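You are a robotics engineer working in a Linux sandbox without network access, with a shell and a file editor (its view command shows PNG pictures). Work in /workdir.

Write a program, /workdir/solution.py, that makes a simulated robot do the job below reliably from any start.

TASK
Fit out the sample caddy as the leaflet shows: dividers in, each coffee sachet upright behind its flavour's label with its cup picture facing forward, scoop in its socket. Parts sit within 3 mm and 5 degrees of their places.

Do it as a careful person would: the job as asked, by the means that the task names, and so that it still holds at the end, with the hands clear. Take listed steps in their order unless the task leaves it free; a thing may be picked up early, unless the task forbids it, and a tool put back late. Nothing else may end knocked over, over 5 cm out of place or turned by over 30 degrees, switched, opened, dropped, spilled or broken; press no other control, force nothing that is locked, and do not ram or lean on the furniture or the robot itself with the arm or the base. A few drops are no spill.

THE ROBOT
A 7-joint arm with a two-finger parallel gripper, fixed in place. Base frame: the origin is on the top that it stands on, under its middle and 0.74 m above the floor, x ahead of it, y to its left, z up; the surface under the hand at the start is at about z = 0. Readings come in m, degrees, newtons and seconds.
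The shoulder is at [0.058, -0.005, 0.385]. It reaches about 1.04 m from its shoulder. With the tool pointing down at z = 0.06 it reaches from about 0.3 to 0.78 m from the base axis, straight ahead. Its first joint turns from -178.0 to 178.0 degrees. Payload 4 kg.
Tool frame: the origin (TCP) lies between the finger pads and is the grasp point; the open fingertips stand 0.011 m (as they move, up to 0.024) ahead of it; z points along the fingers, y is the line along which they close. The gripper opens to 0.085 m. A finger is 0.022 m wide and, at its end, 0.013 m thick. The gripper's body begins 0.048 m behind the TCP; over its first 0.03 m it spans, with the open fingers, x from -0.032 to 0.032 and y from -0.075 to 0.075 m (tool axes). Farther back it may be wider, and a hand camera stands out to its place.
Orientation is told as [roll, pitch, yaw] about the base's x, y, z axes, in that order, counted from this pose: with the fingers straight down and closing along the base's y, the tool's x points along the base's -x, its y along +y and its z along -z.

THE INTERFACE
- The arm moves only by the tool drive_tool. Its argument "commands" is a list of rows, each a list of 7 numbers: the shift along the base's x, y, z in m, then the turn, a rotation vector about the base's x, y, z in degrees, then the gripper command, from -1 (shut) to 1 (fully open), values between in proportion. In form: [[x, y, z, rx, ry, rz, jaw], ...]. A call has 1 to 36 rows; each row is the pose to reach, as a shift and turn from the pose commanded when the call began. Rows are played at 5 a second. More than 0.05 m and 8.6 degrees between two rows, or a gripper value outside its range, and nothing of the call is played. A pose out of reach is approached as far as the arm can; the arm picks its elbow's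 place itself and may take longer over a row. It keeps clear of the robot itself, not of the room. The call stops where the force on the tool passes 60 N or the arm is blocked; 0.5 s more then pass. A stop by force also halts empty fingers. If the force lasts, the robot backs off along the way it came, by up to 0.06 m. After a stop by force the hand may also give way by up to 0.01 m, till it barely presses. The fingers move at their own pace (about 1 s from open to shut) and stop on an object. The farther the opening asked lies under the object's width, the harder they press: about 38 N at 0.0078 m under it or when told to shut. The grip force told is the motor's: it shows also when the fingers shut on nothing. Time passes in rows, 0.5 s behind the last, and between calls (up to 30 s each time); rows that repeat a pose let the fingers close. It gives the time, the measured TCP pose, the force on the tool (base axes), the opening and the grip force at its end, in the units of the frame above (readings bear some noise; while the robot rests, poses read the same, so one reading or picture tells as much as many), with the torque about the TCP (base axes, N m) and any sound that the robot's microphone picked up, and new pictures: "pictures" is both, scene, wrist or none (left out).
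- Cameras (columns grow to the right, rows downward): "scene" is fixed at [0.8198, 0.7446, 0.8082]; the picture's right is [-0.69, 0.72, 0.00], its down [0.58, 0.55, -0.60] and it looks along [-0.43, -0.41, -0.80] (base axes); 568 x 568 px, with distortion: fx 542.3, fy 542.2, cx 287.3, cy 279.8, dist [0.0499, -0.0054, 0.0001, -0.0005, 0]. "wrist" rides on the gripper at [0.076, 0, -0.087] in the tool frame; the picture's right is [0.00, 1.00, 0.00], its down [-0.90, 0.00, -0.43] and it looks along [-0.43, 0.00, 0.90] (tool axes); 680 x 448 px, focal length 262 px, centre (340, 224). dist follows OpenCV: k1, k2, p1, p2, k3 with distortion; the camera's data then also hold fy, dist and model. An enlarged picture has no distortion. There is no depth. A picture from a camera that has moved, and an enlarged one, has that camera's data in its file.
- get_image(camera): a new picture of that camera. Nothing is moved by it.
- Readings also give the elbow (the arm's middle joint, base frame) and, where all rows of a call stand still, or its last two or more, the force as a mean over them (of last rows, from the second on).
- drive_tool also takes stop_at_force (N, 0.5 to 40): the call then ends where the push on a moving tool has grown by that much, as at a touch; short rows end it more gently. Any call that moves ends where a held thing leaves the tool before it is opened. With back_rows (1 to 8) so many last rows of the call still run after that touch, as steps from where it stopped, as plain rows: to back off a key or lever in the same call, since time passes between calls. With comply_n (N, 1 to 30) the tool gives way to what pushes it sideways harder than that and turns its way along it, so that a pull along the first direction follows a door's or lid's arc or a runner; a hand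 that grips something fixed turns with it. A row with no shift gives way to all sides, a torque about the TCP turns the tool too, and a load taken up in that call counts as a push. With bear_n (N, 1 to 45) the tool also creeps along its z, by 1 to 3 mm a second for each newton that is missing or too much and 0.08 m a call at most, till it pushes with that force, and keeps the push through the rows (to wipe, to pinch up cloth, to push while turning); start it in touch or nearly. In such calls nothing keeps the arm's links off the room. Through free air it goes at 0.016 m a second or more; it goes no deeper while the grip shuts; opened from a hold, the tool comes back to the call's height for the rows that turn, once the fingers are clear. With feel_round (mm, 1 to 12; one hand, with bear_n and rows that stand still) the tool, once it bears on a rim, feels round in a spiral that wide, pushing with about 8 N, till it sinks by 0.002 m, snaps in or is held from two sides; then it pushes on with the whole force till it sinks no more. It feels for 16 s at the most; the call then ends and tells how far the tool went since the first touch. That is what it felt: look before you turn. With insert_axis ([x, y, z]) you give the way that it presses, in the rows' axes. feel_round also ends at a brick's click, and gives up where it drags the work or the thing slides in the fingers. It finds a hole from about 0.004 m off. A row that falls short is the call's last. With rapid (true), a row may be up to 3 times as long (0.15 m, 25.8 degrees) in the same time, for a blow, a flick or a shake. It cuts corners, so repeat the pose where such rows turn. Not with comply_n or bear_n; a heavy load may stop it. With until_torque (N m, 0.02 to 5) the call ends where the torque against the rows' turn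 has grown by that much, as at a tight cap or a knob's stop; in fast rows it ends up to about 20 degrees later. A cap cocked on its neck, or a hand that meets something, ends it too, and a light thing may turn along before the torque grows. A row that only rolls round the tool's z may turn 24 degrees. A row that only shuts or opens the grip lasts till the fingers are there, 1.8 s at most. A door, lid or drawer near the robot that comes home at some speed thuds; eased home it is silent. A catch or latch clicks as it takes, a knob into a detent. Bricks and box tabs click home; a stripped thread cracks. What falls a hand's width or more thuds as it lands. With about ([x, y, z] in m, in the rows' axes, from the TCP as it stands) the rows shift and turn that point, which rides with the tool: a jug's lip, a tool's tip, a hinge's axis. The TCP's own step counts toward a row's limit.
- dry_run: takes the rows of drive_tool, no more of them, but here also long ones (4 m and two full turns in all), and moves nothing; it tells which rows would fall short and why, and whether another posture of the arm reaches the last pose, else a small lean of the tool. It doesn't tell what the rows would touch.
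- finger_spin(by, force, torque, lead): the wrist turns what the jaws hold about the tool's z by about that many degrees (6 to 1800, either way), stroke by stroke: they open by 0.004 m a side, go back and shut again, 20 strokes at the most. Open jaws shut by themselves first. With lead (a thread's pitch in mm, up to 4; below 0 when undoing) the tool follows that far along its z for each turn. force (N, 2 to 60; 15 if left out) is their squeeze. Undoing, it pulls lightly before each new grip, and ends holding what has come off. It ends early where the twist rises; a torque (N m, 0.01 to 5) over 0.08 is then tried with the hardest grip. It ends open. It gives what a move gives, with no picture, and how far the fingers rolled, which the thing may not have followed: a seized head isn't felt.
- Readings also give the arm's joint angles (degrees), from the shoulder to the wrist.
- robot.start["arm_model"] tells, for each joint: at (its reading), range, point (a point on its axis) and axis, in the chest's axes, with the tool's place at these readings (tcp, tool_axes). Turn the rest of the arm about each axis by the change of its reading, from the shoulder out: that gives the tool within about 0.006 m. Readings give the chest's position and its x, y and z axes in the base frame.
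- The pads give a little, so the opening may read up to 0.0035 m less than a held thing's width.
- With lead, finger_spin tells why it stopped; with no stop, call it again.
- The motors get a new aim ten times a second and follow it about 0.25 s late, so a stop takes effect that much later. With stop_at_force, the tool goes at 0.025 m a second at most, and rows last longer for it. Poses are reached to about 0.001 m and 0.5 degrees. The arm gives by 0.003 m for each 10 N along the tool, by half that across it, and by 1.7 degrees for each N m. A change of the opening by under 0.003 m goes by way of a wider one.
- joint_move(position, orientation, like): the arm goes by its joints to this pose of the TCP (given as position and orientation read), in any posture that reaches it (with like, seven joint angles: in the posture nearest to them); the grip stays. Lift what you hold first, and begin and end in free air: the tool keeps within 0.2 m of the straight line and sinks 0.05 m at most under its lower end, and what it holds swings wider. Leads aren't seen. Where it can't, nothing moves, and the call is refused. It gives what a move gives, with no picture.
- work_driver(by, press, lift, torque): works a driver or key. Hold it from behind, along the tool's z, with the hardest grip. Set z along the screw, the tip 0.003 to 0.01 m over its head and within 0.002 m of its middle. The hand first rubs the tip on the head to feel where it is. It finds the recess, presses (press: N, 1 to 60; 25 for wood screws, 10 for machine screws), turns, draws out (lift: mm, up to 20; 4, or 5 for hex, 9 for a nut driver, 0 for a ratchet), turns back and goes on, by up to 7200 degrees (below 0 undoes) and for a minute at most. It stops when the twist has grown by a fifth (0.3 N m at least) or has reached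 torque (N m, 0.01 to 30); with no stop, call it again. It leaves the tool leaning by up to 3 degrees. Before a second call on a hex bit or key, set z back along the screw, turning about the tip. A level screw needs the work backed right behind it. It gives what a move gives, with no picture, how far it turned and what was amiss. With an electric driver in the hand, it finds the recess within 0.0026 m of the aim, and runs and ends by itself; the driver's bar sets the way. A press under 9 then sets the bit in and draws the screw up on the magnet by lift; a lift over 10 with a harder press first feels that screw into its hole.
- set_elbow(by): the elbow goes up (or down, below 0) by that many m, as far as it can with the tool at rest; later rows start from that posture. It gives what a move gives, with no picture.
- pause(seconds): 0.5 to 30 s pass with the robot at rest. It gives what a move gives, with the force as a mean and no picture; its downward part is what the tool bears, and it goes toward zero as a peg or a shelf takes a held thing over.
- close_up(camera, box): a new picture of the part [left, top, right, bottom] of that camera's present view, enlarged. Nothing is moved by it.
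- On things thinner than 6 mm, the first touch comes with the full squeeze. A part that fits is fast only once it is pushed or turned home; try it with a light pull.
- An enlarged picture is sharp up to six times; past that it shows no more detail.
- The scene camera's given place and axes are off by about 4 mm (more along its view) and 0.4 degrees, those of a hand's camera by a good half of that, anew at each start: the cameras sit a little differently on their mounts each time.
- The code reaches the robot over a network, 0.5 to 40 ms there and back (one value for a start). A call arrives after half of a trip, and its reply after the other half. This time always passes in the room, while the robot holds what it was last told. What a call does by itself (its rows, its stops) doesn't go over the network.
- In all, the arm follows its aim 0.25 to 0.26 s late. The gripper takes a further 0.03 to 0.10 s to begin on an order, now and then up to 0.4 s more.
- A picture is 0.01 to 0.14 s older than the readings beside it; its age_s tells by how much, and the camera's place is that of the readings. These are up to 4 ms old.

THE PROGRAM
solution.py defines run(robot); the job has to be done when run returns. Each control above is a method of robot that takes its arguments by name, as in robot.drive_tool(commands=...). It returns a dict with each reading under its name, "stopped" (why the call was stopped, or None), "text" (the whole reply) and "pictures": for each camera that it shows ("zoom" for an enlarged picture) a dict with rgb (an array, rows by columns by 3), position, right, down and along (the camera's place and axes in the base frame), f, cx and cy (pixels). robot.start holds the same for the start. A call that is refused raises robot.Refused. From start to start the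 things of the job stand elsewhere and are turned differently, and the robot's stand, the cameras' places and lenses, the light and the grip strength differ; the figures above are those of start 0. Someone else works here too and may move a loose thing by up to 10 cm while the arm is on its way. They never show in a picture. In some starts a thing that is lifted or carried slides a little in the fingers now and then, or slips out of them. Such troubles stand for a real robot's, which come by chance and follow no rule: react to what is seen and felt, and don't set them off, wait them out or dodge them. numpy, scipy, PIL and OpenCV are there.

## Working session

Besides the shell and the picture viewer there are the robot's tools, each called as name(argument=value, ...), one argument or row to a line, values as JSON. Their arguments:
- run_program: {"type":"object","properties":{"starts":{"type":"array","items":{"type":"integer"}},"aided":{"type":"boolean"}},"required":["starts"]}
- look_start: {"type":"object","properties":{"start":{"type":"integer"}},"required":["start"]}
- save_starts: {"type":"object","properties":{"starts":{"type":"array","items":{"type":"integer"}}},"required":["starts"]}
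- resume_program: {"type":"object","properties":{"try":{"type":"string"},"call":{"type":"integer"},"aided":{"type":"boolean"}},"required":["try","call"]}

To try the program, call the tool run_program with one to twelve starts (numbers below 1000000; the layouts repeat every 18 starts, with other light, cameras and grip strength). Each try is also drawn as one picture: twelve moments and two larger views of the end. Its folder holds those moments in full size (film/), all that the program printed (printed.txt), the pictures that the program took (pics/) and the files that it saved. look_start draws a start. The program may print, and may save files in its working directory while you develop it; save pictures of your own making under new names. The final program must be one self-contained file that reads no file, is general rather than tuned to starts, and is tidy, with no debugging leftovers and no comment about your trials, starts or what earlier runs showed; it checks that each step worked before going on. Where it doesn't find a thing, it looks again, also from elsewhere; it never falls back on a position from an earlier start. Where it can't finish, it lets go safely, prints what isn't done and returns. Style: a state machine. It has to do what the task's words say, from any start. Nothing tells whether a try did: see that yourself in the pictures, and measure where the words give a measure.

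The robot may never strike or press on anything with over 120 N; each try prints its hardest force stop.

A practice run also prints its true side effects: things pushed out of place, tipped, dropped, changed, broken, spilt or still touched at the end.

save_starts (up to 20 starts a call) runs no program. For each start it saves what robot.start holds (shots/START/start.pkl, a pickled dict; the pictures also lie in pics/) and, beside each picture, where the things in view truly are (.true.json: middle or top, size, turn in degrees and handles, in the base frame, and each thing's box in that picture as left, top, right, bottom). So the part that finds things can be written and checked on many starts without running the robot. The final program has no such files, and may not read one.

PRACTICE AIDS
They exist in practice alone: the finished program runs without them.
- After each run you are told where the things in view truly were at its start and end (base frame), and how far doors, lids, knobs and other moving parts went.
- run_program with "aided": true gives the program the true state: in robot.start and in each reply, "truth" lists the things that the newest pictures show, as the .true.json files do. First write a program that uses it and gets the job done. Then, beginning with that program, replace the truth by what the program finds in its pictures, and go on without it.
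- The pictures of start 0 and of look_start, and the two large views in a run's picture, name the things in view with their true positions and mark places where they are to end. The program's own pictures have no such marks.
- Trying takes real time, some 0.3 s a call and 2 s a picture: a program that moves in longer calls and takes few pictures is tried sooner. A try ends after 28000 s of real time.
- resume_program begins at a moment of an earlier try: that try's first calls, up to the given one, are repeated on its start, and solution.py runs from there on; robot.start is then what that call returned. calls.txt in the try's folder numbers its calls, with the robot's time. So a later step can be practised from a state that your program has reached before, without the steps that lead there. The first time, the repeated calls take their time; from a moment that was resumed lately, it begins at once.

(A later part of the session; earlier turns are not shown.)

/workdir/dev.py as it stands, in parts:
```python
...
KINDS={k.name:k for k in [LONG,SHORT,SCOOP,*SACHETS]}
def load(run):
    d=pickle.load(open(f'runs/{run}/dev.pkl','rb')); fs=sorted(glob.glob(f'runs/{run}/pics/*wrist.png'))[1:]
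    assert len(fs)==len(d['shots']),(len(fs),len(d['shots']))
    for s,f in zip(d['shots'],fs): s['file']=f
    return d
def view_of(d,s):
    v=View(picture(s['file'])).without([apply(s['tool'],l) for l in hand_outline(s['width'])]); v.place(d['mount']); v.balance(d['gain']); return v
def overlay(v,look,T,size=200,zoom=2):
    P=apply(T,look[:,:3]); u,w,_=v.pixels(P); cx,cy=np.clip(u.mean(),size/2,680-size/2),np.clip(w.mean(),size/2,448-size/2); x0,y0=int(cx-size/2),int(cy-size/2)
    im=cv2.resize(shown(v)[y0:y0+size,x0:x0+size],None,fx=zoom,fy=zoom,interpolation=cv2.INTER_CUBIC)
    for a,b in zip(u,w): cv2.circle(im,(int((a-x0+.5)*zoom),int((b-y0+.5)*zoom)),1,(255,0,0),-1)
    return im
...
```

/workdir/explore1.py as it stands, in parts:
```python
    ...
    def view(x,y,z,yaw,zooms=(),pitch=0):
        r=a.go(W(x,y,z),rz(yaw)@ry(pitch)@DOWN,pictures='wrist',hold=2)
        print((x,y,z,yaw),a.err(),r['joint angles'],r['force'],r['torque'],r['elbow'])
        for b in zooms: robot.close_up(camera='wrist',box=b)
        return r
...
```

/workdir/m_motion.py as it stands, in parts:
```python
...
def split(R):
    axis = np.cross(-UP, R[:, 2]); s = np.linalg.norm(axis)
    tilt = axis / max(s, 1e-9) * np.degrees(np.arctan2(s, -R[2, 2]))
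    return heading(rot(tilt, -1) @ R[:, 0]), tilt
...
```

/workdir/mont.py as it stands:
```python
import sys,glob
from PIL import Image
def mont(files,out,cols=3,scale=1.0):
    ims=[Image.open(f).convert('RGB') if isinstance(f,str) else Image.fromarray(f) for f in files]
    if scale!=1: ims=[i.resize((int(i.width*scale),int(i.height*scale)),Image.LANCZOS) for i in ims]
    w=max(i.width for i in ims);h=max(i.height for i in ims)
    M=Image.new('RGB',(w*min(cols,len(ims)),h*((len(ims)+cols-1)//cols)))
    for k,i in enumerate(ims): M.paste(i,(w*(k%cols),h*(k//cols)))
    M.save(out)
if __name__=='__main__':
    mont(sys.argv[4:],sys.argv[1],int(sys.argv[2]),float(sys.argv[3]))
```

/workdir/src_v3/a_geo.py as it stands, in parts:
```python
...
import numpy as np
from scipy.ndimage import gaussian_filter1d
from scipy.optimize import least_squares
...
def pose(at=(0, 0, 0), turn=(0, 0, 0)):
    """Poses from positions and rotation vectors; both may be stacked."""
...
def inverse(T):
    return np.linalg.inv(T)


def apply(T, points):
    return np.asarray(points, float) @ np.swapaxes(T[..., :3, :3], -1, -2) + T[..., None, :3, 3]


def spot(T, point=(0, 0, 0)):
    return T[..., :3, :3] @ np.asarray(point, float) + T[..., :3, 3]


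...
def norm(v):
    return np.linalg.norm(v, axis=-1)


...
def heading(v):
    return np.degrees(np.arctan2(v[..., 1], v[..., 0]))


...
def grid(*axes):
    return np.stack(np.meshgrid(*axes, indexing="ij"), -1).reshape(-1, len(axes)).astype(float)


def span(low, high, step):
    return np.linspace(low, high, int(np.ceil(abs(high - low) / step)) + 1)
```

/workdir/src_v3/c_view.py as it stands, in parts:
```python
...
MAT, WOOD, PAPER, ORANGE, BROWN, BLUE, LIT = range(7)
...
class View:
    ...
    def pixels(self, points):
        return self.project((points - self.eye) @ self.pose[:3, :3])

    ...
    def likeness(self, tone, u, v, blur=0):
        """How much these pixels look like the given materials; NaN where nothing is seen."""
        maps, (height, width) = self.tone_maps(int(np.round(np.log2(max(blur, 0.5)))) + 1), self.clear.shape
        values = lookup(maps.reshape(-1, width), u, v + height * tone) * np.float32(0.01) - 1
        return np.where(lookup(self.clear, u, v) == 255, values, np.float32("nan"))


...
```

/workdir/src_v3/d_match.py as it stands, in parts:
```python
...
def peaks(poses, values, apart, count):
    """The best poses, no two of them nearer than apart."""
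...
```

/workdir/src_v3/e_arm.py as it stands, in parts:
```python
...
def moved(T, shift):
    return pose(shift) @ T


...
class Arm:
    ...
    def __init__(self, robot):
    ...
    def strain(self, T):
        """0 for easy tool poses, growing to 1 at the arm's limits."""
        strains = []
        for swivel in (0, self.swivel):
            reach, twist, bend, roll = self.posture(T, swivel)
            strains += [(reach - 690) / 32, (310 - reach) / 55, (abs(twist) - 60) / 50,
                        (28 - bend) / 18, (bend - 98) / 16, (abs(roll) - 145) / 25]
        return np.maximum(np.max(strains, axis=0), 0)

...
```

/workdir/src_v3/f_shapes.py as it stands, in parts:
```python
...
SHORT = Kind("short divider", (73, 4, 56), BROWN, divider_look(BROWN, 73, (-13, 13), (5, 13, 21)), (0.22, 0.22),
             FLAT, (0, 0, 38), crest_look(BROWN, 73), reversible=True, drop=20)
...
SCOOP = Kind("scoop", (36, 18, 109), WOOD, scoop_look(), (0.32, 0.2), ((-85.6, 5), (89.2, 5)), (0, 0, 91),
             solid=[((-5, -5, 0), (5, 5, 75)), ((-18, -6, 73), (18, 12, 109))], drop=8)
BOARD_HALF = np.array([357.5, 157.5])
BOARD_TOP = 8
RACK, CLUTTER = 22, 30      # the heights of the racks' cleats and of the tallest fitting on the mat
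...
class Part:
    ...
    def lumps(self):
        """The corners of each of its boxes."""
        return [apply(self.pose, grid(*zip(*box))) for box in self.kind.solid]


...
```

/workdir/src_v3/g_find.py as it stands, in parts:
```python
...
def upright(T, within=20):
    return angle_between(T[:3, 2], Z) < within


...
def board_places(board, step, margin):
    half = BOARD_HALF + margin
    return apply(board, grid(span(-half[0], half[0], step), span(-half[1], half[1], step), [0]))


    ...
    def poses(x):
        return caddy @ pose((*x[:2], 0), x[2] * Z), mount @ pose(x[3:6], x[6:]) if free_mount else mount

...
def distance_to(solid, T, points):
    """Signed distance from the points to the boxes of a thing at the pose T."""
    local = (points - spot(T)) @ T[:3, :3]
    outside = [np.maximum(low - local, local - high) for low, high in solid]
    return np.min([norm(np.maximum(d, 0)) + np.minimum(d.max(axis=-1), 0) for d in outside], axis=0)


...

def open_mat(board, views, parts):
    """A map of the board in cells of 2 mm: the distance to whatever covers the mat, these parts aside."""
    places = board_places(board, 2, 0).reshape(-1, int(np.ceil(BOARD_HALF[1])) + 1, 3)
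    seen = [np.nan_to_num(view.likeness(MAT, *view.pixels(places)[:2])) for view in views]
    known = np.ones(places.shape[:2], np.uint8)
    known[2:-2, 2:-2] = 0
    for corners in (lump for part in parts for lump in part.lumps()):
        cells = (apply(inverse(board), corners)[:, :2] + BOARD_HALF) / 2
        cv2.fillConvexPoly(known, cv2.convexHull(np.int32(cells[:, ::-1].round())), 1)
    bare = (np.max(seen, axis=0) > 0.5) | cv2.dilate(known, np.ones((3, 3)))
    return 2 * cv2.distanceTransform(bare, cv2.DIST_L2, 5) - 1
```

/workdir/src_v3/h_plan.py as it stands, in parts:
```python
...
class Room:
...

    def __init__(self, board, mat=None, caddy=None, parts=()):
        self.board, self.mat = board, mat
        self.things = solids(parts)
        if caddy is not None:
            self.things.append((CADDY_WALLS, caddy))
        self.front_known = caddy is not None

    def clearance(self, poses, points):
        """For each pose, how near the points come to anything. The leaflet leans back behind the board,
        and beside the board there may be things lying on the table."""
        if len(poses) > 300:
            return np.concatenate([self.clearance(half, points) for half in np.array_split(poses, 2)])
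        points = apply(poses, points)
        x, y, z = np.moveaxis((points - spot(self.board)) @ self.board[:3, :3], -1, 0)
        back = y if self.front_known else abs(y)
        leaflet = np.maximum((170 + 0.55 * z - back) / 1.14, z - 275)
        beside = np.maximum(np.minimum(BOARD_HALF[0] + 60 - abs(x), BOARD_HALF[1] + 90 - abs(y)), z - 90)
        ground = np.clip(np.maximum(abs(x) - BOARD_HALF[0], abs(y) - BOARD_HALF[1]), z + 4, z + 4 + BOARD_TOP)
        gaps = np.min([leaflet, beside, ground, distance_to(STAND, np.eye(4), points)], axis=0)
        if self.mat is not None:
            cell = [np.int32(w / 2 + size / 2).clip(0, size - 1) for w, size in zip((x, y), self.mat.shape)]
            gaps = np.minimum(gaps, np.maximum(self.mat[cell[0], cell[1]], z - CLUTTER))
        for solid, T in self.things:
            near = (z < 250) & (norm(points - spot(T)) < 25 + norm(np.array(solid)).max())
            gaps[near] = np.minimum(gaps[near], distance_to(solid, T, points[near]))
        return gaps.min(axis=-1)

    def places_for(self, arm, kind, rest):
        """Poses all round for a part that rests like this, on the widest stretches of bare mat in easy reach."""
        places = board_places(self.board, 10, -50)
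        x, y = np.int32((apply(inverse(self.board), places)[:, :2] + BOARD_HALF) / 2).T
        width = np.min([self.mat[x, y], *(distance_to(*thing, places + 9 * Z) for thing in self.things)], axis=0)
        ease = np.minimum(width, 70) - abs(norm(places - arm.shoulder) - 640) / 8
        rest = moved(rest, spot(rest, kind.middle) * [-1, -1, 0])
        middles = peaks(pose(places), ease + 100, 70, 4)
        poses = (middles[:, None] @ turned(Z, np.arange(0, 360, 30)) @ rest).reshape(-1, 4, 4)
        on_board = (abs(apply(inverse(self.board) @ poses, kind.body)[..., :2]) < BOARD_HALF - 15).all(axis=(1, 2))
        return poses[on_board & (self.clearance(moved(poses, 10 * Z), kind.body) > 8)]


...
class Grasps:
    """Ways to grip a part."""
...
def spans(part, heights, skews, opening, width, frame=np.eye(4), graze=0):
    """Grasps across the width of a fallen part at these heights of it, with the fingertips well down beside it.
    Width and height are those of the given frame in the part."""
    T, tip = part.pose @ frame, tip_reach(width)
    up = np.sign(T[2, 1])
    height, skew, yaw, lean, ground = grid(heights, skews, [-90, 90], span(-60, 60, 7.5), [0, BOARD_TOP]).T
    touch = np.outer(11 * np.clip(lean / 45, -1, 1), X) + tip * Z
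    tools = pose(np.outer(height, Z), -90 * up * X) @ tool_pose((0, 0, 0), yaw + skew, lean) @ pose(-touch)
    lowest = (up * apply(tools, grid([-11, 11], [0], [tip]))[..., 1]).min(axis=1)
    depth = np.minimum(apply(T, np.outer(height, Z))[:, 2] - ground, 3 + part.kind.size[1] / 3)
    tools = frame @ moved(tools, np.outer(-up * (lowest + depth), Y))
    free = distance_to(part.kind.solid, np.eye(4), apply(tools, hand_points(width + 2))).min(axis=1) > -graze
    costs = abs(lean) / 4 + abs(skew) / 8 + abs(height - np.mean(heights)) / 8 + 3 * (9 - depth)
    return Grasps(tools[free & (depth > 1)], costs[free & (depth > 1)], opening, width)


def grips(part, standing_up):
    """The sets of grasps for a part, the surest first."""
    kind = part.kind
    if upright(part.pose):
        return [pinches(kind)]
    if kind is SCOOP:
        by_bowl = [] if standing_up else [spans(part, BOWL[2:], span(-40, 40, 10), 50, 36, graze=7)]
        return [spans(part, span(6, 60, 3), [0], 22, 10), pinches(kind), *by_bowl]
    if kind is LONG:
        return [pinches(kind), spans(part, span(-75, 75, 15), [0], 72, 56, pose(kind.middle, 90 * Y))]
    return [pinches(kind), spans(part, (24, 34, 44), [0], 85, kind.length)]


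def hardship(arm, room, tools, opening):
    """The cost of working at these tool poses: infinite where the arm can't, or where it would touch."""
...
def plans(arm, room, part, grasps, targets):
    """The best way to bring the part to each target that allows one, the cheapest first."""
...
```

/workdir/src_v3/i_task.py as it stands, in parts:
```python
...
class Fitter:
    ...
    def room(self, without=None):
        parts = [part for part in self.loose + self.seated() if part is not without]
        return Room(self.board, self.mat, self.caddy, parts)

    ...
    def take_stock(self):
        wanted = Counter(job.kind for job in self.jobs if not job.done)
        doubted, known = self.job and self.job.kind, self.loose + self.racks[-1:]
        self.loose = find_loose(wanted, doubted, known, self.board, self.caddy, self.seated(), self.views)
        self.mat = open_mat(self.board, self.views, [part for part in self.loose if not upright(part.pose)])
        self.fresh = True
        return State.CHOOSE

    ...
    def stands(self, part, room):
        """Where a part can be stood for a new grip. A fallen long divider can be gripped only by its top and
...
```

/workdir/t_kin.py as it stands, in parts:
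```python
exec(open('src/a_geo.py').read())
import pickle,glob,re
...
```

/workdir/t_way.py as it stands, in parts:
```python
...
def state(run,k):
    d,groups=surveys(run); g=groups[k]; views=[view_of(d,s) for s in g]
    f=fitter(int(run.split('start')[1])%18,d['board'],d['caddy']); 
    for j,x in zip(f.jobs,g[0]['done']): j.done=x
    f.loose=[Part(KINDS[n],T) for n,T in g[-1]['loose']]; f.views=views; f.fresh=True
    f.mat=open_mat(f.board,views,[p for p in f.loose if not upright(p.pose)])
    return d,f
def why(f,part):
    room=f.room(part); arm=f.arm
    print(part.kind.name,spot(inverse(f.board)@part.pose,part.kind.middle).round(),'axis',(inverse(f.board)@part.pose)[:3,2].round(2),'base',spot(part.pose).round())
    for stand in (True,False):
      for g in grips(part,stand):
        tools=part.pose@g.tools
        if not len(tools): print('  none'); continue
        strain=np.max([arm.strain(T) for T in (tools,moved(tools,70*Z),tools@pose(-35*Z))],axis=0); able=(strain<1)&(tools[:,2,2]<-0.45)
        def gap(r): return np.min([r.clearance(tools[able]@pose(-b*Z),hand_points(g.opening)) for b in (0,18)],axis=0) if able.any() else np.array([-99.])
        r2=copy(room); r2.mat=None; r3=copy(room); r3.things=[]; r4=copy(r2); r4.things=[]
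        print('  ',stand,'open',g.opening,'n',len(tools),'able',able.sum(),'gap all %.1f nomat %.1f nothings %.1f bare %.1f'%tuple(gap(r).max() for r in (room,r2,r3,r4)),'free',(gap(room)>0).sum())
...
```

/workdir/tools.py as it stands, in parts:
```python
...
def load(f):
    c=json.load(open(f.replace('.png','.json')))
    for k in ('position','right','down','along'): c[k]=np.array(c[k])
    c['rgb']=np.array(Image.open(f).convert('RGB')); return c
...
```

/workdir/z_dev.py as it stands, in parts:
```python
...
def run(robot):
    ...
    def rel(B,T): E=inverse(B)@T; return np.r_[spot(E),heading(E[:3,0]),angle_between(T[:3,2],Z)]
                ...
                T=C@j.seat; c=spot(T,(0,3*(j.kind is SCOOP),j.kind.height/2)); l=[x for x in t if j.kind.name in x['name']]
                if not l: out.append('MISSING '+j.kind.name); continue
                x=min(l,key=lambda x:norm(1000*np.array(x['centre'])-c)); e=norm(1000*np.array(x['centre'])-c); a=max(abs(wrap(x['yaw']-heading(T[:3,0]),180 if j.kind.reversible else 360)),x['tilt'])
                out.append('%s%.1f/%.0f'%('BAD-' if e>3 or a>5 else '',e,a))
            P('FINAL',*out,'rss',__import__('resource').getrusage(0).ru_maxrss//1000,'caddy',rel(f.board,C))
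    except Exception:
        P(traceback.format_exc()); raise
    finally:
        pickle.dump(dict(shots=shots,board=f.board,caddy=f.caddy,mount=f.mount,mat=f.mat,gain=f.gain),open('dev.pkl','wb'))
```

```bash
cd /workdir && python3 -c "
import pickle,numpy as np
d=pickle.load(open('shots/0/start.pkl','rb')); print(d['arm_model']['range'], d['arm_model']['at'])"; grep -n "" runs/032_start118/log.txt | sed -n 20,85p | sed 's/|.*//' | cut -c1-150
```

```text
[[-175.0, 175.0], [-126.0, 126.0], [-175.0, 175.0], [2.0, 145.0], [-175.0, 175.0], [-117.0, 117.0], [-175.0, 175.0]] [-23.16, 38.0, -55.79, 83.13, 31.75, 75.46, 145.15]
20:RELEASE>CHECK #64 t123 cpu0
21:CHECK>CHOOSE #66 t127 cpu0 true-est [1.4 0.2 0. ] -0.0 0
22:CHOOSE>AIM #66 t127 cpu0 short divider left slots
23:AIM>GRASP #68 t131 cpu0 [-309.3   64.8    0.   -90.1    0. ] moved [-0.   0.8  0.2] true-est [-0.2  0.4  0. ] 0.2 0 lean 21 cost 13
24:GRASP>CARRY #72 t140 cpu0 w 3.9 [ 35.  49.  20. 122. -37.  38.  15.]
25:CARRY>INSERT #74 t146 cpu0 w 3.9 [ 49.  59.  24.  62. -32.  83. -23.]
26:      low [ 0.4  0.3 13.3] aim [0.1 0.2] end 0 calls 3 F [ 0.3 -0.5  0.5] 
27:INSERT>RELEASE #80 t156 cpu0
28:RELEASE>PRESS #82 t158 cpu0
29:PRESS>CHECK #86 t165 cpu0
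30:CHECK>CHOOSE #88 t168 cpu0 true-est [ 0.2 -0.4  0. ] -0.0 1
31:CHOOSE>AIM #88 t168 cpu0 short divider right slots
32:AIM>GRASP #90 t174 cpu0 [-309.4  -75.8    0.   -90.3    0. ] moved [ 0.5 -0.6 -0.4] true-est [-0.7  0.7  0. ] 0.4 0 lean 15 cost 14
33:GRASP>CARRY #94 t181 cpu0 w 4.0 [ 32.  53.  24. 102. -32.  48.  11.]
34:   DROP short divider [-312.  -70.   44.]
35:CARRY>LOOK_BELOW #98 t185 cpu0 w 15.9 [ 45.  52.  32.  98. -22.  56.  -6.]
36:LOOK_BELOW>SURVEY #108 t198 cpu1
37:SURVEY>MEASURE #125 t216 cpu1
38:MEASURE>TAKE_STOCK #131 t233 cpu9 [ -6.3 -74.8   0.   -0.    0. ] [ 1.7  4.4 -2.8] [-1.7  1.  -0.9]
39:   TRUE []
40:TAKE_STOCK>CHOOSE #132 t233 cpu10 
41:CHOOSE>AIM #132 t233 cpu0 short divider right slots
42:AIM>GRASP #134 t247 cpu0 [-306.1  -63.6    0.   -90.3    0. ] moved [ 0.2 -0.2 -0.3] true-est [-0.2  0.4  0. ] 0.3 0 lean 21 cost 17
43:GRASP>CARRY #138 t256 cpu0 w 3.9 [ 17.  54.   3.  96. -11.  50.  -7.]
44:CARRY>INSERT #141 t266 cpu0 w 3.9 [ 49.  50. -22.  85.  51.  49.  83.]
45:      low [-0.7 -0.2 50.7] aim [0. 0.] end -1 calls 5 F [0.1 0.5 7.5] 
46:      low [ 2.  -0.8 49.9] aim [2. 0.] end -1 calls 5 F [0.7 0.4 4.7] 
47:      low [ 4.5  0.1 32.1] aim [4. 0.] end 0 calls 10 F [-0.  -0.3 -1.9] 
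48:      low [ 4.3  0.9 42.9] aim [4.  1.5] end 0 calls 10 F [-1.   0.5  5.5] 
49:      low [ 4.8 -1.3 40. ] aim [ 4.  -1.5] end 0 calls 13 F [-0.8 -0.8  5.5] 
50:      low [ 4.5 -0.3 37.2] aim [6.5 0. ] end 0 calls 15 F [-0.8  0.3 -1.7] 
51:      low [ 1.9 -1.1 56.5] aim [1.5 0. ] end -1 calls 4 F [2.  1.  5.3] 
52:      low [ 3.3 -0.  55.6] aim [3.5 0. ] end -1 calls 5 F [ 1.3 -0.1  4.8] 
53:      low [ 5.8 -0.4 51.5] aim [5.5 0. ] end 0 calls 7 F [-0.1  0.8  5.4] 
54:      low [ 6.1 -1.1 51.4] aim [10.5  0. ] end 1 calls 14 F [-1.2 -0.5  4.3] 
55:      low [ 5.1 -0.9 39. ] aim [8.5 0. ] end 0 calls 23 F [0.1 0.6 5.9] 
56:      low [ 3.7 -0.1 55.8] aim [3.5 0. ] end -1 calls 3 F [0.7 0.1 2.7] 
57:      low [ 5.5 -0.6 40. ] aim [5.5 0. ] end 1 calls 7 F [ 0.2 -0.2  6.4] 
58:      low [ 4.1 -1.2 55.3] aim [3.5 0. ] end -1 calls 5 F [1.9 0.3 5.8] 
59:      low [ 5.9 -0.7 42.3] aim [5.5 0. ] end 0 calls 13 F [0.2 1.6 5.1] 
60:      low [ 5.   2.2 54.8] aim [5.5 3. ] end -1 calls 4 F [1.3 0.1 4.1] 
61:INSERT>PUT_BACK #318 t461 cpu1
62:PUT_BACK>CARRY #318 t461 cpu0
63:CARRY>INSERT #321 t471 cpu0 w 3.9 [17. 47.  3. 96. -9. 58. -9.]
64:      low [ 0.5  0.6 31.2] aim [0. 0.] end 1 calls 4 F [-1.5 -1.8  6.1] 
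65:      low [-1.5  0.2 31.2] aim [-2.  0.] end 1 calls 4 F [-0.6  0.3  5.1] 
66:      low [-3.8  0.9 31. ] aim [-4.  0.] end 1 calls 5 F [-0.4 -0.3  9.1] 
67:      low [-6.4  0.1 30.7] aim [-6.  0.] end 1 calls 4 F [-1.5  0.4  3.8] 
68:      low [-7.5 -0.  30.5] aim [-8.  0.] end 1 calls 4 F [-1.1 -0.1  5.3] 
69:      low [-9.6 -0.3 30.4] aim [-10.   0.] end 1 calls 5 F [-2.9 -0.2  8.8] 
70:      low [-11.8   0.6  30.2] aim [-12.   0.] end 1 calls 4 F [-0.7 -0.1  5. ] 
71:      low [-14.   -0.3  30.4] aim [-14.   0.] end 0 calls 4 F [-0.5  0.3  5.4] 
72:      low [-14.1   1.7  16. ] aim [-14.    1.5] end 1 calls 4 F [-1.1 -0.1  5.2] 
73:      low [-15.9   0.9  15.6] aim [-16.    1.5] end 1 calls 5 F [ 0.2 -0.4  6.8] 
74:      low [-17.4   1.9  15.8] aim [-18.    1.5] end 1 calls 4 F [-0.3 -1.1  6. ] 
75:      low [-20.4   0.4  15.2] aim [-20.    1.5] end 0 calls 4 F [-0.1  0.6  1.1] 
76:      low [-19.7   0.3  15. ] aim [-20.   0.] end 0 calls 14 F [-0.1  0.2  0.4] 
77:      low [-17.7   1.8  28.9] aim [-17.5   1.5] end 1 calls 4 F [-2.6 -0.4  7.2] 
78:      low [-19.4   1.3  28.9] aim [-19.5   1.5] end 1 calls 4 F [-1.2 -0.4  4.5] 
79:      low [-21.7   0.9  15.1] aim [-21.5   1.5] end 0 calls 3 F [0.1 0.3 1.4] 
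80:INSERT>PUT_BACK #430 t589 cpu0
81:PUT_BACK>SURVEY #433 t594 cpu0
82:SURVEY>MEASURE #450 t610 cpu1
83:MEASURE>TAKE_STOCK #456 t624 cpu6 [ -6.9 -73.9   0.    0.1   0. ] [ 1.7  4.4 -2.8] [-1.7  1.  -0.9]
84:   TRUE []
85:TAKE_STOCK>CHOOSE #457 t624 cpu6 
```

```bash
cd /workdir && cat > t_x.py <<'E'
exec(open('dev.py').read())
d=load('032_start118'); ims=[]
for s in d['shots']:
    if s['state']=='INSERT' and s['job'] in (2,3):
        v=view_of(d,s); T=s['tool']@inverse(s['hold'])
        t=[t for t in s['truth'] if 'short' in t['name']]; t=max(t,key=lambda t:t['centre'][2])
        print(s['n'],'true-est',(1000*np.array(t['centre'])-spot(T,(0,0,28)))@T[:3,:3],t['tilt'],t['yaw'],heading(T[:3,0]))
        ims.append(overlay(v,SHORT.look,T,size=220,zoom=2))
Image.fromarray(np.hstack(ims)).save('pics/x.png')
E
python3 t_x.py
```

```text
76 true-est [-0.55 -0.24  0.63] 0 -180.0 0.00702327050775617
143 true-est [-2.41 -0.49 -8.7 ] 4 0.0 -179.9
467 true-est [-0.66 -0.53 -0.01] 0 -180.0 0.268931209963905
```

View /workdir/pics/x.png

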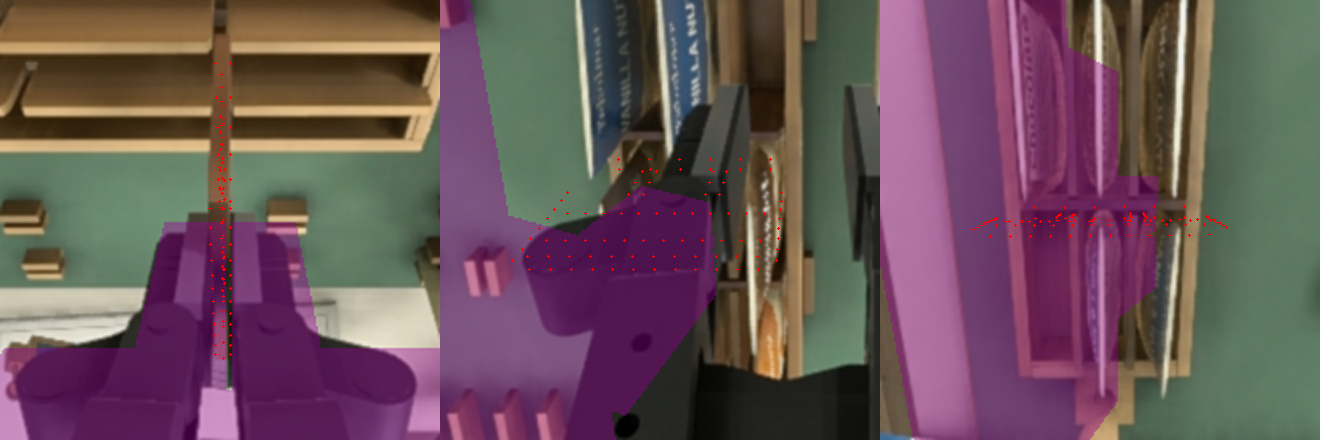

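```bash
cd /workdir && sed -i "s|fs=sorted(glob.glob(f'runs/{run}/pics/\*wrist.png'))\[1:\]|fs=sorted(glob.glob(f'runs/{run}/pics/*wrist.png'),key=lambda f:int(f.split('/')[-1].split('_')[0]))[1:]|" dev.py && cat > t_slides.py <<'E'
exec(open('dev.py').read())
n=0; runs=0
for f in sorted(glob.glob('runs/*/dev.pkl')):
    d=pickle.load(open(f,'rb')); out=[]; m=0
    for s in d['shots']:
        if s.get('state')=='INSERT' and s.get('hold') is not None and s.get('truth') and s.get('part'):
            kind=KINDS[s['part'][0]]; T=s['tool']@inverse(s['hold']); l=[t for t in s['truth'] if kind.name in t['name']]
            if not l: continue
            c=spot(T,(0,3*(kind is SCOOP),kind.height/2)); t=min(l,key=lambda t:norm(1000*np.array(t['centre'])-c)); e=(1000*np.array(t['centre'])-c)@T[:3,:3]; m+=1
            if norm(e)>3 or t['tilt']>2: out.append((s['n'],kind.name[:5],e.round(1).tolist(),t['tilt']))
    n+=m; runs+=m>0
    if out: print(f.split('/')[1],m,out)
print(n,runs)
E
python3 t_slides.py
```

```text
014_start14 15 [(271, 'vanil', [2.0, 0.3, -0.8], 4), (360, 'scoop', [-0.2, 0.2, -5.4], 1)]
016_start39 14 [(158, 'vanil', [1.1, -0.4, -3.8], 0)]
016_start53 6 [(292, 'choco', [-0.7, 0.4, -4.1], 3)]
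022_start43 14 [(276, 'vanil', [0.4, 0.1, -5.9], 0)]
022_start53 14 [(34, 'long ', [-0.9, 0.0, -6.6], 0), (207, 'choco', [-0.9, -0.1, -4.3], 0), (245, 'mediu', [0.8, -0.0, -6.8], 2)]
023_start54 12 [(444, 'long ', [-9.5, 0.1, 8.8], 5), (550, 'long ', [-9.8, 0.2, 13.6], 1), (1059, 'short', [-3.9, -0.6, 14.2], 0), (1184, 'short', [-5.3, -0.0, 3.7], 17)]
023_start61 15 [(278, 'mediu', [3.1, 0.7, -4.0], 0), (309, 'choco', [-4.2, 0.2, 0.4], 0), (359, 'vanil', [2.3, -1.2, -4.2], 1), (423, 'mediu', [-2.5, 1.6, 0.7], 0), (454, 'choco', [4.0, 0.2, -0.1], 0)]
024_start57 15 [(277, 'short', [-1.0, 0.5, -3.2], 1), (279, 'short', [-0.6, 0.3, -3.2], 1)]
025_start54 8 [(35, 'long ', [4.5, -0.1, -5.7], 0), (103, 'short', [3.2, -0.2, -2.0], 0), (130, 'short', [-4.1, 1.0, -1.0], 0), (182, 'mediu', [-4.1, -1.4, -5.3], 0), (214, 'choco', [-3.8, 0.2, -2.9], 0), (244, 'vanil', [-6.0, -0.9, -1.3], 0), (288, 'scoop', [-4.6, -0.1, -6.8], 1)]
025_start58 8 [(35, 'long ', [8.0, -0.2, -3.0], 0), (89, 'long ', [-5.1, 0.6, -5.4], 0), (134, 'short', [7.5, -0.8, -6.1], 1), (188, 'short', [7.3, -1.4, -3.1], 0), (225, 'mediu', [-3.2, 0.5, -0.5], 0), (250, 'choco', [-7.6, -0.9, -0.2], 0), (299, 'vanil', [-7.2, -0.5, -4.8], 0), (346, 'scoop', [-3.0, 0.8, -1.2], 1)]
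025_start60 8 [(35, 'long ', [4.7, 1.0, -5.0], 0), (81, 'long ', [6.1, -0.8, -2.6], 0), (124, 'short', [6.2, -0.9, -4.0], 0), (166, 'short', [-6.2, 0.6, -2.6], 0), (212, 'mediu', [1.8, 0.5, -3.4], 0), (237, 'choco', [1.7, -0.5, -4.3], 0), (261, 'vanil', [6.2, 0.2, -0.6], 0), (303, 'scoop', [-6.1, 0.1, -1.7], 2)]
025_start62 8 [(35, 'long ', [6.8, 0.3, -5.2], 0), (82, 'long ', [2.6, -0.1, -4.7], 0), (121, 'short', [2.9, 0.1, -1.3], 0), (148, 'short', [-3.1, -0.6, -1.3], 0), (183, 'mediu', [-7.0, 0.3, -5.7], 1), (227, 'choco', [-6.5, 0.1, -1.0], 0), (266, 'vanil', [-5.9, -0.5, -5.9], 0), (303, 'scoop', [-1.6, -0.9, -4.2], 0)]
026_start64 14 [(144, 'choco', [0.0, 0.1, -5.1], 0), (201, 'choco', [-0.2, -0.1, -6.7], 1)]
029_start100 8 [(35, 'long ', [-0.1, 0.5, -5.2], 0)]
030_start110 4 [(170, 'short', [-0.1, -0.2, -10.8], 0)]
030_start112 4 [(156, 'short', [-0.7, 0.0, -4.2], 0)]
031_start116 4 [(79, 'long ', [0.8, -0.6, -6.8], 0)]
032_start118 16 [(143, 'short', [-2.4, -0.5, -8.7], 4), (998, 'scoop', [-0.1, -11.9, 0.1], 6), (1129, 'scoop', [-1.7, -0.1, -4.3], 4)]
032_start119 3 [(35, 'long ', [1.3, 0.2, -6.1], 1)]
032_start120 11 [(198, 'short', [-0.5, 3.0, -0.8], 1)]
505 49
```

```bash
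cd /workdir && grep -n "" runs/032_start118/log.txt | sed -n '/DROP scoop/,$p' | sed 's/|.*//' | grep -v "SURVEY>MEAS\|MEASURE>TAKE" | cut -c1-170; python3 t_way.py 032_start118:7
```

```text
234:   DROP scoop [305. -60.  52.]
235:CARRY>LOOK_BELOW #922 t1554 cpu0 w 29.3 [  70.   64.   14.   56.  -29.   31. -132.]
236:LOOK_BELOW>SURVEY #933 t1570 cpu1
239:   FALLEN vanilla nut sachet [ 213. -193.   -3.] tilt 99
240:   FALLEN scoop [306.  -6.  25.] tilt 111
241:   TRUE [('vanil', [214, -194, 0], 105), ('coffe', [306, -7, 22], 110)]
242:TAKE_STOCK>CHOOSE #957 t1614 cpu68 
243:CHOOSE>AIM #957 t1614 cpu36 scoop socket detour [-54.3  48.8   5.  -90.   85.6]
244:AIM>GRASP #966 t1686 cpu35 [305.8 -56.9  45.2   1.8 110.6] moved [ 0.  -0.5  0.7] true-est [0.5 1.2 0.4] 0.3 110 lean 35 cost 345
245:GRASP>CARRY #971 t1727 cpu0 w 35.2 [ 73.  82. -26.  44.  72.  53. 104.]
246:CARRY>INSERT #973 t1734 cpu0 w 35.2 [ 55.  57. -25.  83.  41.  55.  32.]
247:      low [ 0.3 -1.4 -0.3] aim [0. 0.] end 0 calls 4 F [ 0.3 -0.7 -0.4] 
248:INSERT>RELEASE #979 t1744 cpu0
249:RELEASE>CHOOSE #981 t1746 cpu0
250:CHOOSE>AIM #981 t1746 cpu2 scoop socket detour [131.3 -74.3   6.  165.1   0. ]
251:AIM>GRASP #989 t1757 cpu4 [-55.3  45.6   5.   91.7  79.6] moved [  3.2  -0.1 178.2] true-est [  0.5 -12.1   0.5] -179.6 85 lean 35 cost 165
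252:GRASP>CARRY #993 t1769 cpu0 w 9.9 [ 64.  78. -13.  48.  26.  88.  11.]
253:CARRY>INSERT #996 t1778 cpu0 w 9.9 [  85.   68.   21.   57.   29.   61. -107.]
254:      low [ 0.3  0.7 17.1] aim [ 0.  -0.1] end 0 calls 3 F [ 0.1 -0.7  0.4] 
255:INSERT>RELEASE #1002 t1786 cpu0
256:RELEASE>CHOOSE #1004 t1789 cpu0
257:CHOOSE>AIM #1004 t1789 cpu0 scoop socket
258:AIM>GRASP #1006 t1791 cpu0 [131.  -72.2   6.  -12.4   0. ] moved [-0.8  1.9  2.4] true-est [ 2.3 -6.5  0.5] 175.5 0 lean 0 cost 4
259:GRASP>CARRY #1010 t1800 cpu0 w 18.1 [ 51.  69. -19.  45.  20.  68.  12.]
260:CARRY>INSERT #1012 t1803 cpu0 w 17.8 [ 50.  65. -22.  40.  20.  78.  25.]
261:      low [-0.1  0.  35.9] aim [0. 0.] end 0 calls 5 F [-0.9  1.4  6.8] 
262:      low [ 0.2  1.2 36.1] aim [-0.   1.5] end 0 calls 5 F [-0.7  1.4  6.2] 
263:      low [-0.3 -1.2 35.9] aim [ 0.  -1.5] end 0 calls 5 F [-1.6  1.   7. ] 
264:      low [ 2.7 -0.3 36.2] aim [2.5 0. ] end 0 calls 5 F [-0.7 -0.1  6.3] 
265:      low [-2.8 -0.2 35.8] aim [-2.5  0. ] end 0 calls 4 F [-0.3  0.   5.3] 
266:      low [ 5.  -0.2 35.9] aim [5. 0.] end 0 calls 5 F [-1.   0.9  5.7] 
267:      low [-4.3  0.3 36.1] aim [-5.  0.] end 0 calls 4 F [-0.7 -0.1  5.5] 
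268:      low [-0.2  2.5 36.1] aim [-0.  3.] end 0 calls 5 F [-1.6  1.4  6.6] 
269:      low [ 0.2 -3.8 -0. ] aim [ 0. -3.] end 0 calls 11 F [-0.9 -0.5  0.1] 
270:INSERT>RELEASE #1080 t1881 cpu0
271:RELEASE>CHECK #1082 t1883 cpu0
272:CHECK>SURVEY #1088 t1888 cpu1 true-est [ 2.2 -5.8  0.5] 179.9 0
275:   FALLEN vanilla nut sachet [ 211. -194.   -2.] tilt 100
276:   FALLEN scoop [129. -74.  61.] tilt 3
277:   TRUE [('vanil', [212, -194, 0], 105)]
278:TAKE_STOCK>CHOOSE #1112 t1918 cpu42 
279:CHOOSE>AIM #1112 t1918 cpu0 scoop socket
280:AIM>GRASP #1120 t1959 cpu2 [ 125.1  -76.1    7.4 -176.8    4.3] moved [1.5 2.1 2.9] true-est [-3.  -1.1 -0.5] -3.3 0 lean 4 cost 47
281:GRASP>CARRY #1124 t1969 cpu0 w 17.8 [  64.   73.   25.   35.  -22.   78. -137.]
282:CARRY>INSERT #1127 t1978 cpu0 w 17.8 [56. 64. -4. 40.  4. 77. 32.]
283:      low [ 0.7 -0.2 40.3] aim [-0.  0.] end 0 calls 5 F [-0.  -0.2  5.5] 
284:      low [ 0.7  1.5 40.5] aim [-0.   1.5] end 0 calls 6 F [-1.3  0.5  7.6] 
285:      low [ 0.1 -1.5 40.3] aim [-0.  -1.5] end 0 calls 5 F [-1.5  0.   6. ] 
286:      low [ 3.   0.2 40.4] aim [2.5 0. ] end 0 calls 5 F [0.2 1.  5.7] 
287:      low [-3.  -0.6 40.7] aim [-2.5 -0. ] end 0 calls 5 F [0.  0.4 6.6] 
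288:      low [ 5.6 -0.7  9.6] aim [ 5. -0.] end 0 calls 16 F [ 0.6 -0.8 -2.9] 
289:INSERT>RELEASE #1182 t2032 cpu0
290:RELEASE>CHECK #1184 t2035 cpu0
291:CHECK>CHOOSE #1186 t2036 cpu0 true-est [0.1 0.3 0.5] -0.1 0
292:CHOOSE>LEAVE #1186 t2036 cpu0 scoop socket
293:LEAVE>DONE #1187 t2038 cpu0
294:FINAL 1.0/0 1.0/0 1.0/0 1.0/0 0.0/0 1.4/0 1.0/2 1.0/0 1.4/0 1.0/0 2.8/0 1.4/0 BAD-26.0/0 1.1/0 rss 512 caddy [ -5.9 -73.6   0.   -0.1   0. ]
vanilla nut sachet [ 212. -193.   -3.] axis [-0.02 -0.99 -0.15] base [504. 653.  13.]
   True open 24 n 62 able 0 gap all -99.0 nomat -99.0 nothings -99.0 bare -99.0 free 0
   True open 85 n 136 able 12 gap all 5.0 nomat 5.5 nothings 5.0 bare 7.3 free 2
   False open 24 n 62 able 0 gap all -99.0 nomat -99.0 nothings -99.0 bare -99.0 free 0
   False open 85 n 136 able 12 gap all 5.0 nomat 5.5 nothings 5.0 bare 7.3 free 2
   way None
```

```bash
cd /workdir && python3 - <<'E'
import re
def sub(f,a,b):
    s=open(f).read(); assert s.count(a)==1,(f,a,s.count(a)); open(f,'w').write(s.replace(a,b))
sub('src/a_geo.py','from scipy.ndimage import gaussian_filter1d','from scipy.ndimage import distance_transform_edt, gaussian_filter1d')
s=open('src/g_find.py').read(); i=s.index('def open_mat(')
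s=s[:i]+'''def open_space(board, views, parts):
    """A map of the space over the mat in cells of 2 mm: the distance to whatever is there, these parts aside.
    A cell is empty if the mat shows through it or through one below it."""
    places = board_places(board, 2, 0).reshape(-1, int(np.ceil(BOARD_HALF[1])) + 1, 3)
    known = np.ones(places.shape[:2], np.uint8)
    known[2:-2, 2:-2] = 0
    for corners in (lump for part in parts for lump in part.lumps()):
        cells = (apply(inverse(board), corners)[:, :2] + BOARD_HALF) / 2
        cv2.fillConvexPoly(known, cv2.convexHull(np.int32(cells[:, ::-1].round())), 1)
    layers = [cv2.dilate(known, np.ones((3, 3))) > 0]
    for height in span(0, CLUTTER, 2):
        seen = [view.likeness(MAT, *view.pixels(places + height * Z)[:2]) > 0.5 for view in views]
        layers.append(np.any([layers[-1], *seen], axis=0))
    return 2 * distance_transform_edt(np.stack(layers[1:], axis=-1)) - 1


'''
open('src/g_find.py','w').write(s)
sub('src/h_plan.py','''        if self.mat is not None:
            cell = [np.int32(w / 2 + size / 2).clip(0, size - 1) for w, size in zip((x, y), self.mat.shape)]
            gaps = np.minimum(gaps, np.maximum(self.mat[cell[0], cell[1]], z - CLUTTER))
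''','''        if self.space is not None:
            gaps = np.minimum(gaps, np.maximum(self.space_at(x, y, z), z - CLUTTER))
''')
sub('src/h_plan.py','''    def __init__(self, board, mat=None, caddy=None, parts=()):
        self.board, self.mat = board, mat
''','''    def __init__(self, board, space=None, caddy=None, parts=()):
        self.board, self.space = board, space
''')
sub('src/h_plan.py','''    def clearance(self, poses, points):''','''    def space_at(self, x, y, z):
        cells = zip((x + BOARD_HALF[0], y + BOARD_HALF[1], z), self.space.shape)
        return self.space[tuple(np.int32(w / 2 + 0.5).clip(0, size - 1) for w, size in cells)]

    def clearance(self, poses, points):''')
sub('src/h_plan.py','''        x, y = np.int32((apply(inverse(self.board), places)[:, :2] + BOARD_HALF) / 2).T
        width = np.min([self.mat[x, y], *(distance_to(*thing, places + 9 * Z) for thing in self.things)], axis=0)
''','''        width = np.min([self.space_at(*apply(inverse(self.board), places).T),
                        *(distance_to(*thing, places + 9 * Z) for thing in self.things)], axis=0)
''')
sub('src/h_plan.py','peaks(pose(places), ease + 100, 70, 4)','peaks(pose(places), ease + 100, 50, 8)')
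sub('src/h_plan.py','''        return poses[on_board & (self.clearance(moved(poses, 10 * Z), kind.body) > 8)]''',
'''        return poses[on_board & (self.clearance(moved(poses, 3 * Z), kind.body) > 5)]''')
sub('src/h_plan.py','''    height, skew, yaw, lean, ground = grid(heights, skews, [-90, 90], span(-60, 60, 7.5), [0, BOARD_TOP]).T
''','''    grounds = 0, BOARD_TOP, BOARD_TOP + RACK + 1
    height, skew, yaw, lean, ground = grid(heights, skews, [-90, 90], span(-60, 60, 7.5), grounds).T
''')
sub('src/h_plan.py','''    return Grasps(tools[free & (depth > 1)], costs[free & (depth > 1)], opening, width)''',
'''    keep = free & (depth > 1)
    _, distinct = np.unique(tools[keep].round(1), axis=0, return_index=True)
    return Grasps(tools[keep][distinct], costs[keep][distinct], opening, width)''')
sub('src/h_plan.py','spans(part, (24, 34, 44), [0], 85, kind.length)','spans(part, span(14, 54, 10), [0], kind.length + 10, kind.length)')
sub('src/e_arm.py','''            strains += [(reach - 690) / 32, (310 - reach) / 55, (abs(twist) - 60) / 50,
''','''            strains += [(reach - 690) / 32, (310 - reach) / 55, np.interp(abs(twist), (60, 100, 135), (0, 0.8, 1)),
''')
s=open('src/i_task.py').read().replace('self.mat = open_mat(','self.space = open_space(').replace('self.mat','self.space'); open('src/i_task.py','w').write(s)
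E
sed -i 's/mat=f.mat/mat=f.space/' z_dev.py; sed -i 's/f.mat=open_mat/f.space=open_space/; s/r2.mat=None/r2.space=None/' t_way.py
cat > t_x.py <<'E'
exec(open('t_way.py').read().rsplit("if __name__",1)[0])
ims=[]
for run,k in (('032_start120',7),('032_start121',2)):
    d,f=state(run,k); t=time.time(); open_space(f.board,f.views,[]); print(time.time()-t)
    h=(f.space<0).sum(axis=2)*2; ims.append(cv2.applyColorMap(cv2.resize((h.T[::-1]*8).clip(0,255).astype('u1'),None,fx=3,fy=3,interpolation=0),cv2.COLORMAP_JET))
cv2.imwrite('pics/x.png',np.vstack(ims))
E
python3 t_x.py; time python3 t_way.py 032_start120:7 032_start121:2 032_start118:7
```

```text
1.0610153675079346
0.9928240776062012
medium roast sachet [-138.   32.   12.] axis [ 0.21  0.98 -0.03] base [554. -21.  21.]
   True open 24 n 62 able 0 gap all -99.0 nomat -99.0 nothings -99.0 bare -99.0 free 0
   True open 78 n 170 able 56 gap all -1.0 nomat 0.6 nothings -1.0 bare 1.8 free 0
   False open 24 n 62 able 0 gap all -99.0 nomat -99.0 nothings -99.0 bare -99.0 free 0
   False open 78 n 170 able 56 gap all -1.0 nomat 0.6 nothings -1.0 bare 1.8 free 0
   way None
chocolate sachet [-118.  206.   15.] axis [-0.    0.9   0.44] base [ 407. -125.    1.]
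   True open 24 n 62 able 0 gap all -99.0 nomat -99.0 nothings -99.0 bare -99.0 free 0
   True open 78 n 238 able 78 gap all -10.1 nomat -10.1 nothings -10.1 bare -10.1 free 0
   False open 24 n 62 able 0 gap all -99.0 nomat -99.0 nothings -99.0 bare -99.0 free 0
   False open 78 n 238 able 78 gap all -10.1 nomat -10.1 nothings -10.1 bare -10.1 free 0
   way None
vanilla nut sachet [197. -29.  26.] axis [-0.36  0.93 -0.03] base [339. 278.  36.]
   True open 24 n 62 able 0 gap all -99.0 nomat -99.0 nothings -99.0 bare -99.0 free 0
   True open 78 n 340 able 81 gap all 5.3 nomat 7.8 nothings 5.3 bare 28.9 free 50
   False open 24 n 62 able 0 gap all -99.0 nomat -99.0 nothings -99.0 bare -99.0 free 0
   False open 78 n 340 able 81 gap all 5.3 nomat 7.8 nothings 5.3 bare 28.9 free 50
   way None
short divider [-308.  -63.   16.] axis [ 0.98  0.18 -0.03] base [429. 104.  25.]
   True open 24 n 62 able 0 gap all -99.0 nomat -99.0 nothings -99.0 bare -99.0 free 0
   True open 83 n 170 able 142 gap all 19.5 nomat 19.8 nothings 19.5 bare 19.8 free 42
   False open 24 n 62 able 0 gap all -99.0 nomat -99.0 nothings -99.0 bare -99.0 free 0
   False open 83 n 170 able 142 gap all 19.5 nomat 19.8 nothings 19.5 bare 19.8 free 42
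   way (array([-24.,  35.,   2., -60.]), 230)
vanilla nut sachet [ 212. -193.   -3.] axis [-0.02 -0.99 -0.15] base [504. 653.  13.]
   True open 24 n 62 able 0 gap all -99.0 nomat -99.0 nothings -99.0 bare -99.0 free 0
   True open 78 n 238 able 22 gap all 5.8 nomat 5.8 nothings 7.0 bare 7.0 free 5
   False open 24 n 62 able 0 gap all -99.0 nomat -99.0 nothings -99.0 bare -99.0 free 0
   False open 78 n 238 able 22 gap all 5.8 nomat 5.8 nothings 7.0 bare 7.0 free 5
   way None
real	0m23.446s
user	0m22.610s
sys	0m1.053s
```

View /workdir/pics/x.png

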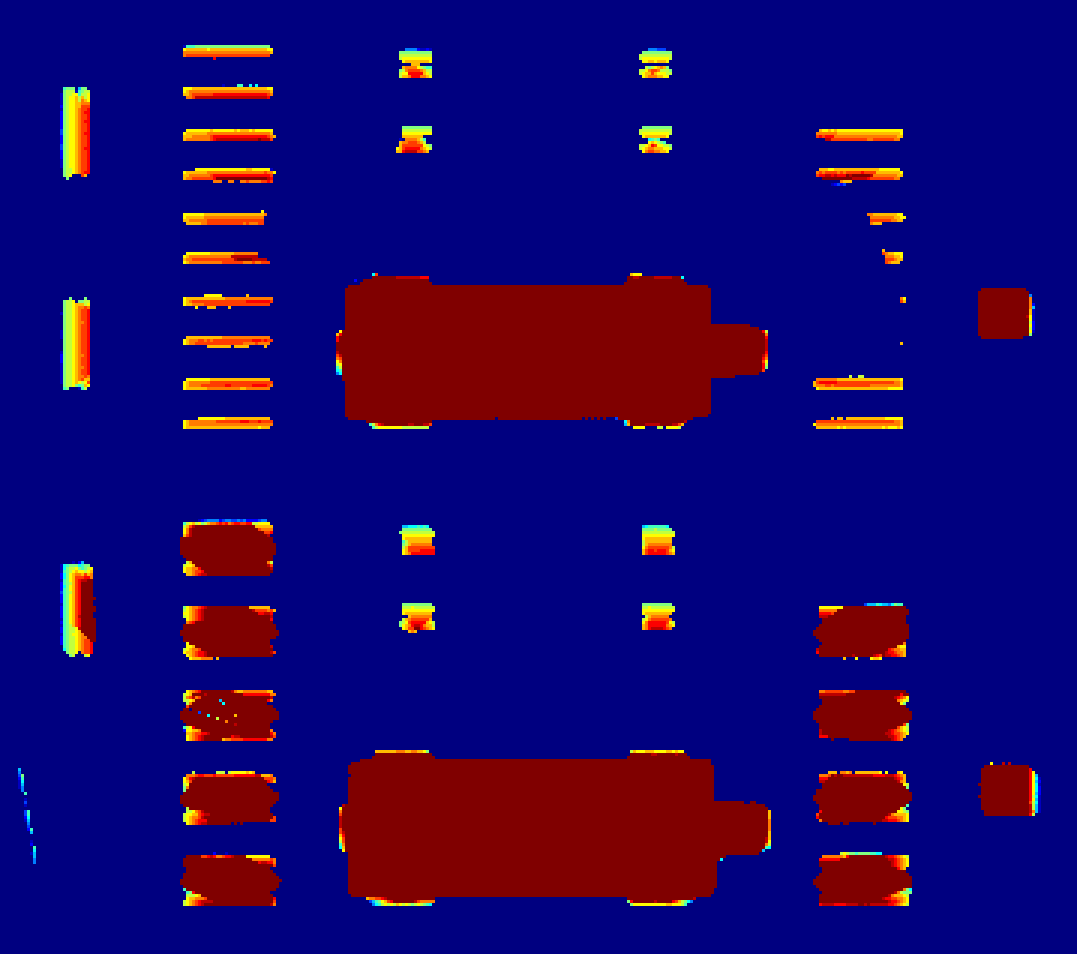

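```bash
cd /workdir && python3 - <<'E'
s=open('src/g_find.py').read(); i=s.index('def open_space(')
s=s[:i]+'''def open_space(board, views, parts):
    """A map of the space over the mat in cells of 2 mm: the distance to whatever is there. A cell is empty if the mat
    shows through it or through one below it. Of these parts only the shadows on the mat remain."""
    places = board_places(board, 2, 0).reshape(-1, int(np.ceil(BOARD_HALF[1])) + 1, 3)
    empty = np.stack([np.any([view.likeness(MAT, *view.pixels(places + height * Z)[:2]) > 0.5 for view in views], 0)
                      for height in span(0, CLUTTER, 2)], axis=-1)
    empty[:3] = empty[-3:] = empty[:, :3] = empty[:, -3:] = True
    for corners in (lump for part in parts for lump in part.lumps()):
        cells = (apply(inverse(board), corners)[:, :2] + BOARD_HALF) / 2
        shadow = cv2.fillConvexPoly(np.zeros(places.shape[:2]), cv2.convexHull(np.int32(cells[:, ::-1].round())), 1)
        empty[cv2.dilate(shadow, np.ones((3, 3))) > 0, 1] = True
    return 2 * distance_transform_edt(np.logical_or.accumulate(empty, axis=-1)) - 1


'''
open('src/g_find.py','w').write(s)
E
cat > t_way2.py <<'E'
exec(open('t_way.py').read().rsplit("if __name__",1)[0])
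def leans(g): return np.round(np.degrees(np.arcsin(-g.tools[:,2,2].clip(-1,1)))).astype(int)
for a in sys.argv[1:]:
    run,k,name=a.split(':'); d,f=state(run,int(k)); p=[p for p in f.loose if name in p.kind.name and not upright(p.pose)][0]
    f.job=[j for j in f.jobs if j.kind is p.kind][-1]; room=f.room(p); arm=f.arm
    print(a,'board',rel(np.eye(4),f.board).round())
    g=grips(p,True)[1]; ok=np.isfinite(hardship(arm,room,p.pose@g.tools,g.opening))
    print(' free leans',sorted(set(leans(g)[ok].tolist())))
    beds=f.beds(p,room); st=f.stands(p,room); mid=lambda bs:Counter(tuple(spot(inverse(f.board)@b,p.kind.middle)[:2].round().astype(int).tolist()) for b in bs)
    print(' beds',dict(mid(beds)),'\n stands',dict(mid(st)))
    pl=plans(arm,room,p,g,beds); print(' to beds',len(pl))
    for q in pl[:12]:
        P=Part(p.kind,q.target); g2=grips(P,True)[1]; c=hardship(arm,room,P.pose@g2.tools,g2.opening)
        print('   bed',rel(f.board,q.target).round(),'free leans',sorted(set(leans(g2)[np.isfinite(c)].tolist()))[-3:],'stands',len(plans(arm,room,P,g2,st)))
E
python3 t_way2.py 032_start120:7:vanilla 032_start118:7:vanilla
```

```text
032_start120:7:vanilla board [437.  72.   8. 135.]
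 free leans [-45, -37, -30, -22, -15, -7, 0]
 beds {(0, 39): 12} 
 stands {(0, 39): 12, (0, 98): 12, (308, 98): 2, (308, 39): 8, (-278, 0): 12, (288, -108): 8, (-50, 20): 12}
 to beds 3
   bed [ -48.   52.   10. -105.] free leans [-15, -7, 15] stands 0
   bed [ -35.   74.   10. -135.] free leans [-22, 8, 15] stands 0
   bed [ -13.   87.   10. -165.] free leans [-37, -30, 8] stands 0
032_start118:7:vanilla board [360. 441.   8.  90.]
 free leans [-52, -45]
 beds {(0, 49): 12, (0, 108): 2} 
 stands {(0, 49): 12, (0, 108): 12, (308, 108): 12, (149, 108): 12, (129, 20): 12, (-50, 20): 12, (-129, 20): 12, (50, 20): 12}
 to beds 1
   bed [ 43.  74.  10. -60.] free leans [15, 23, 30] stands 0
```

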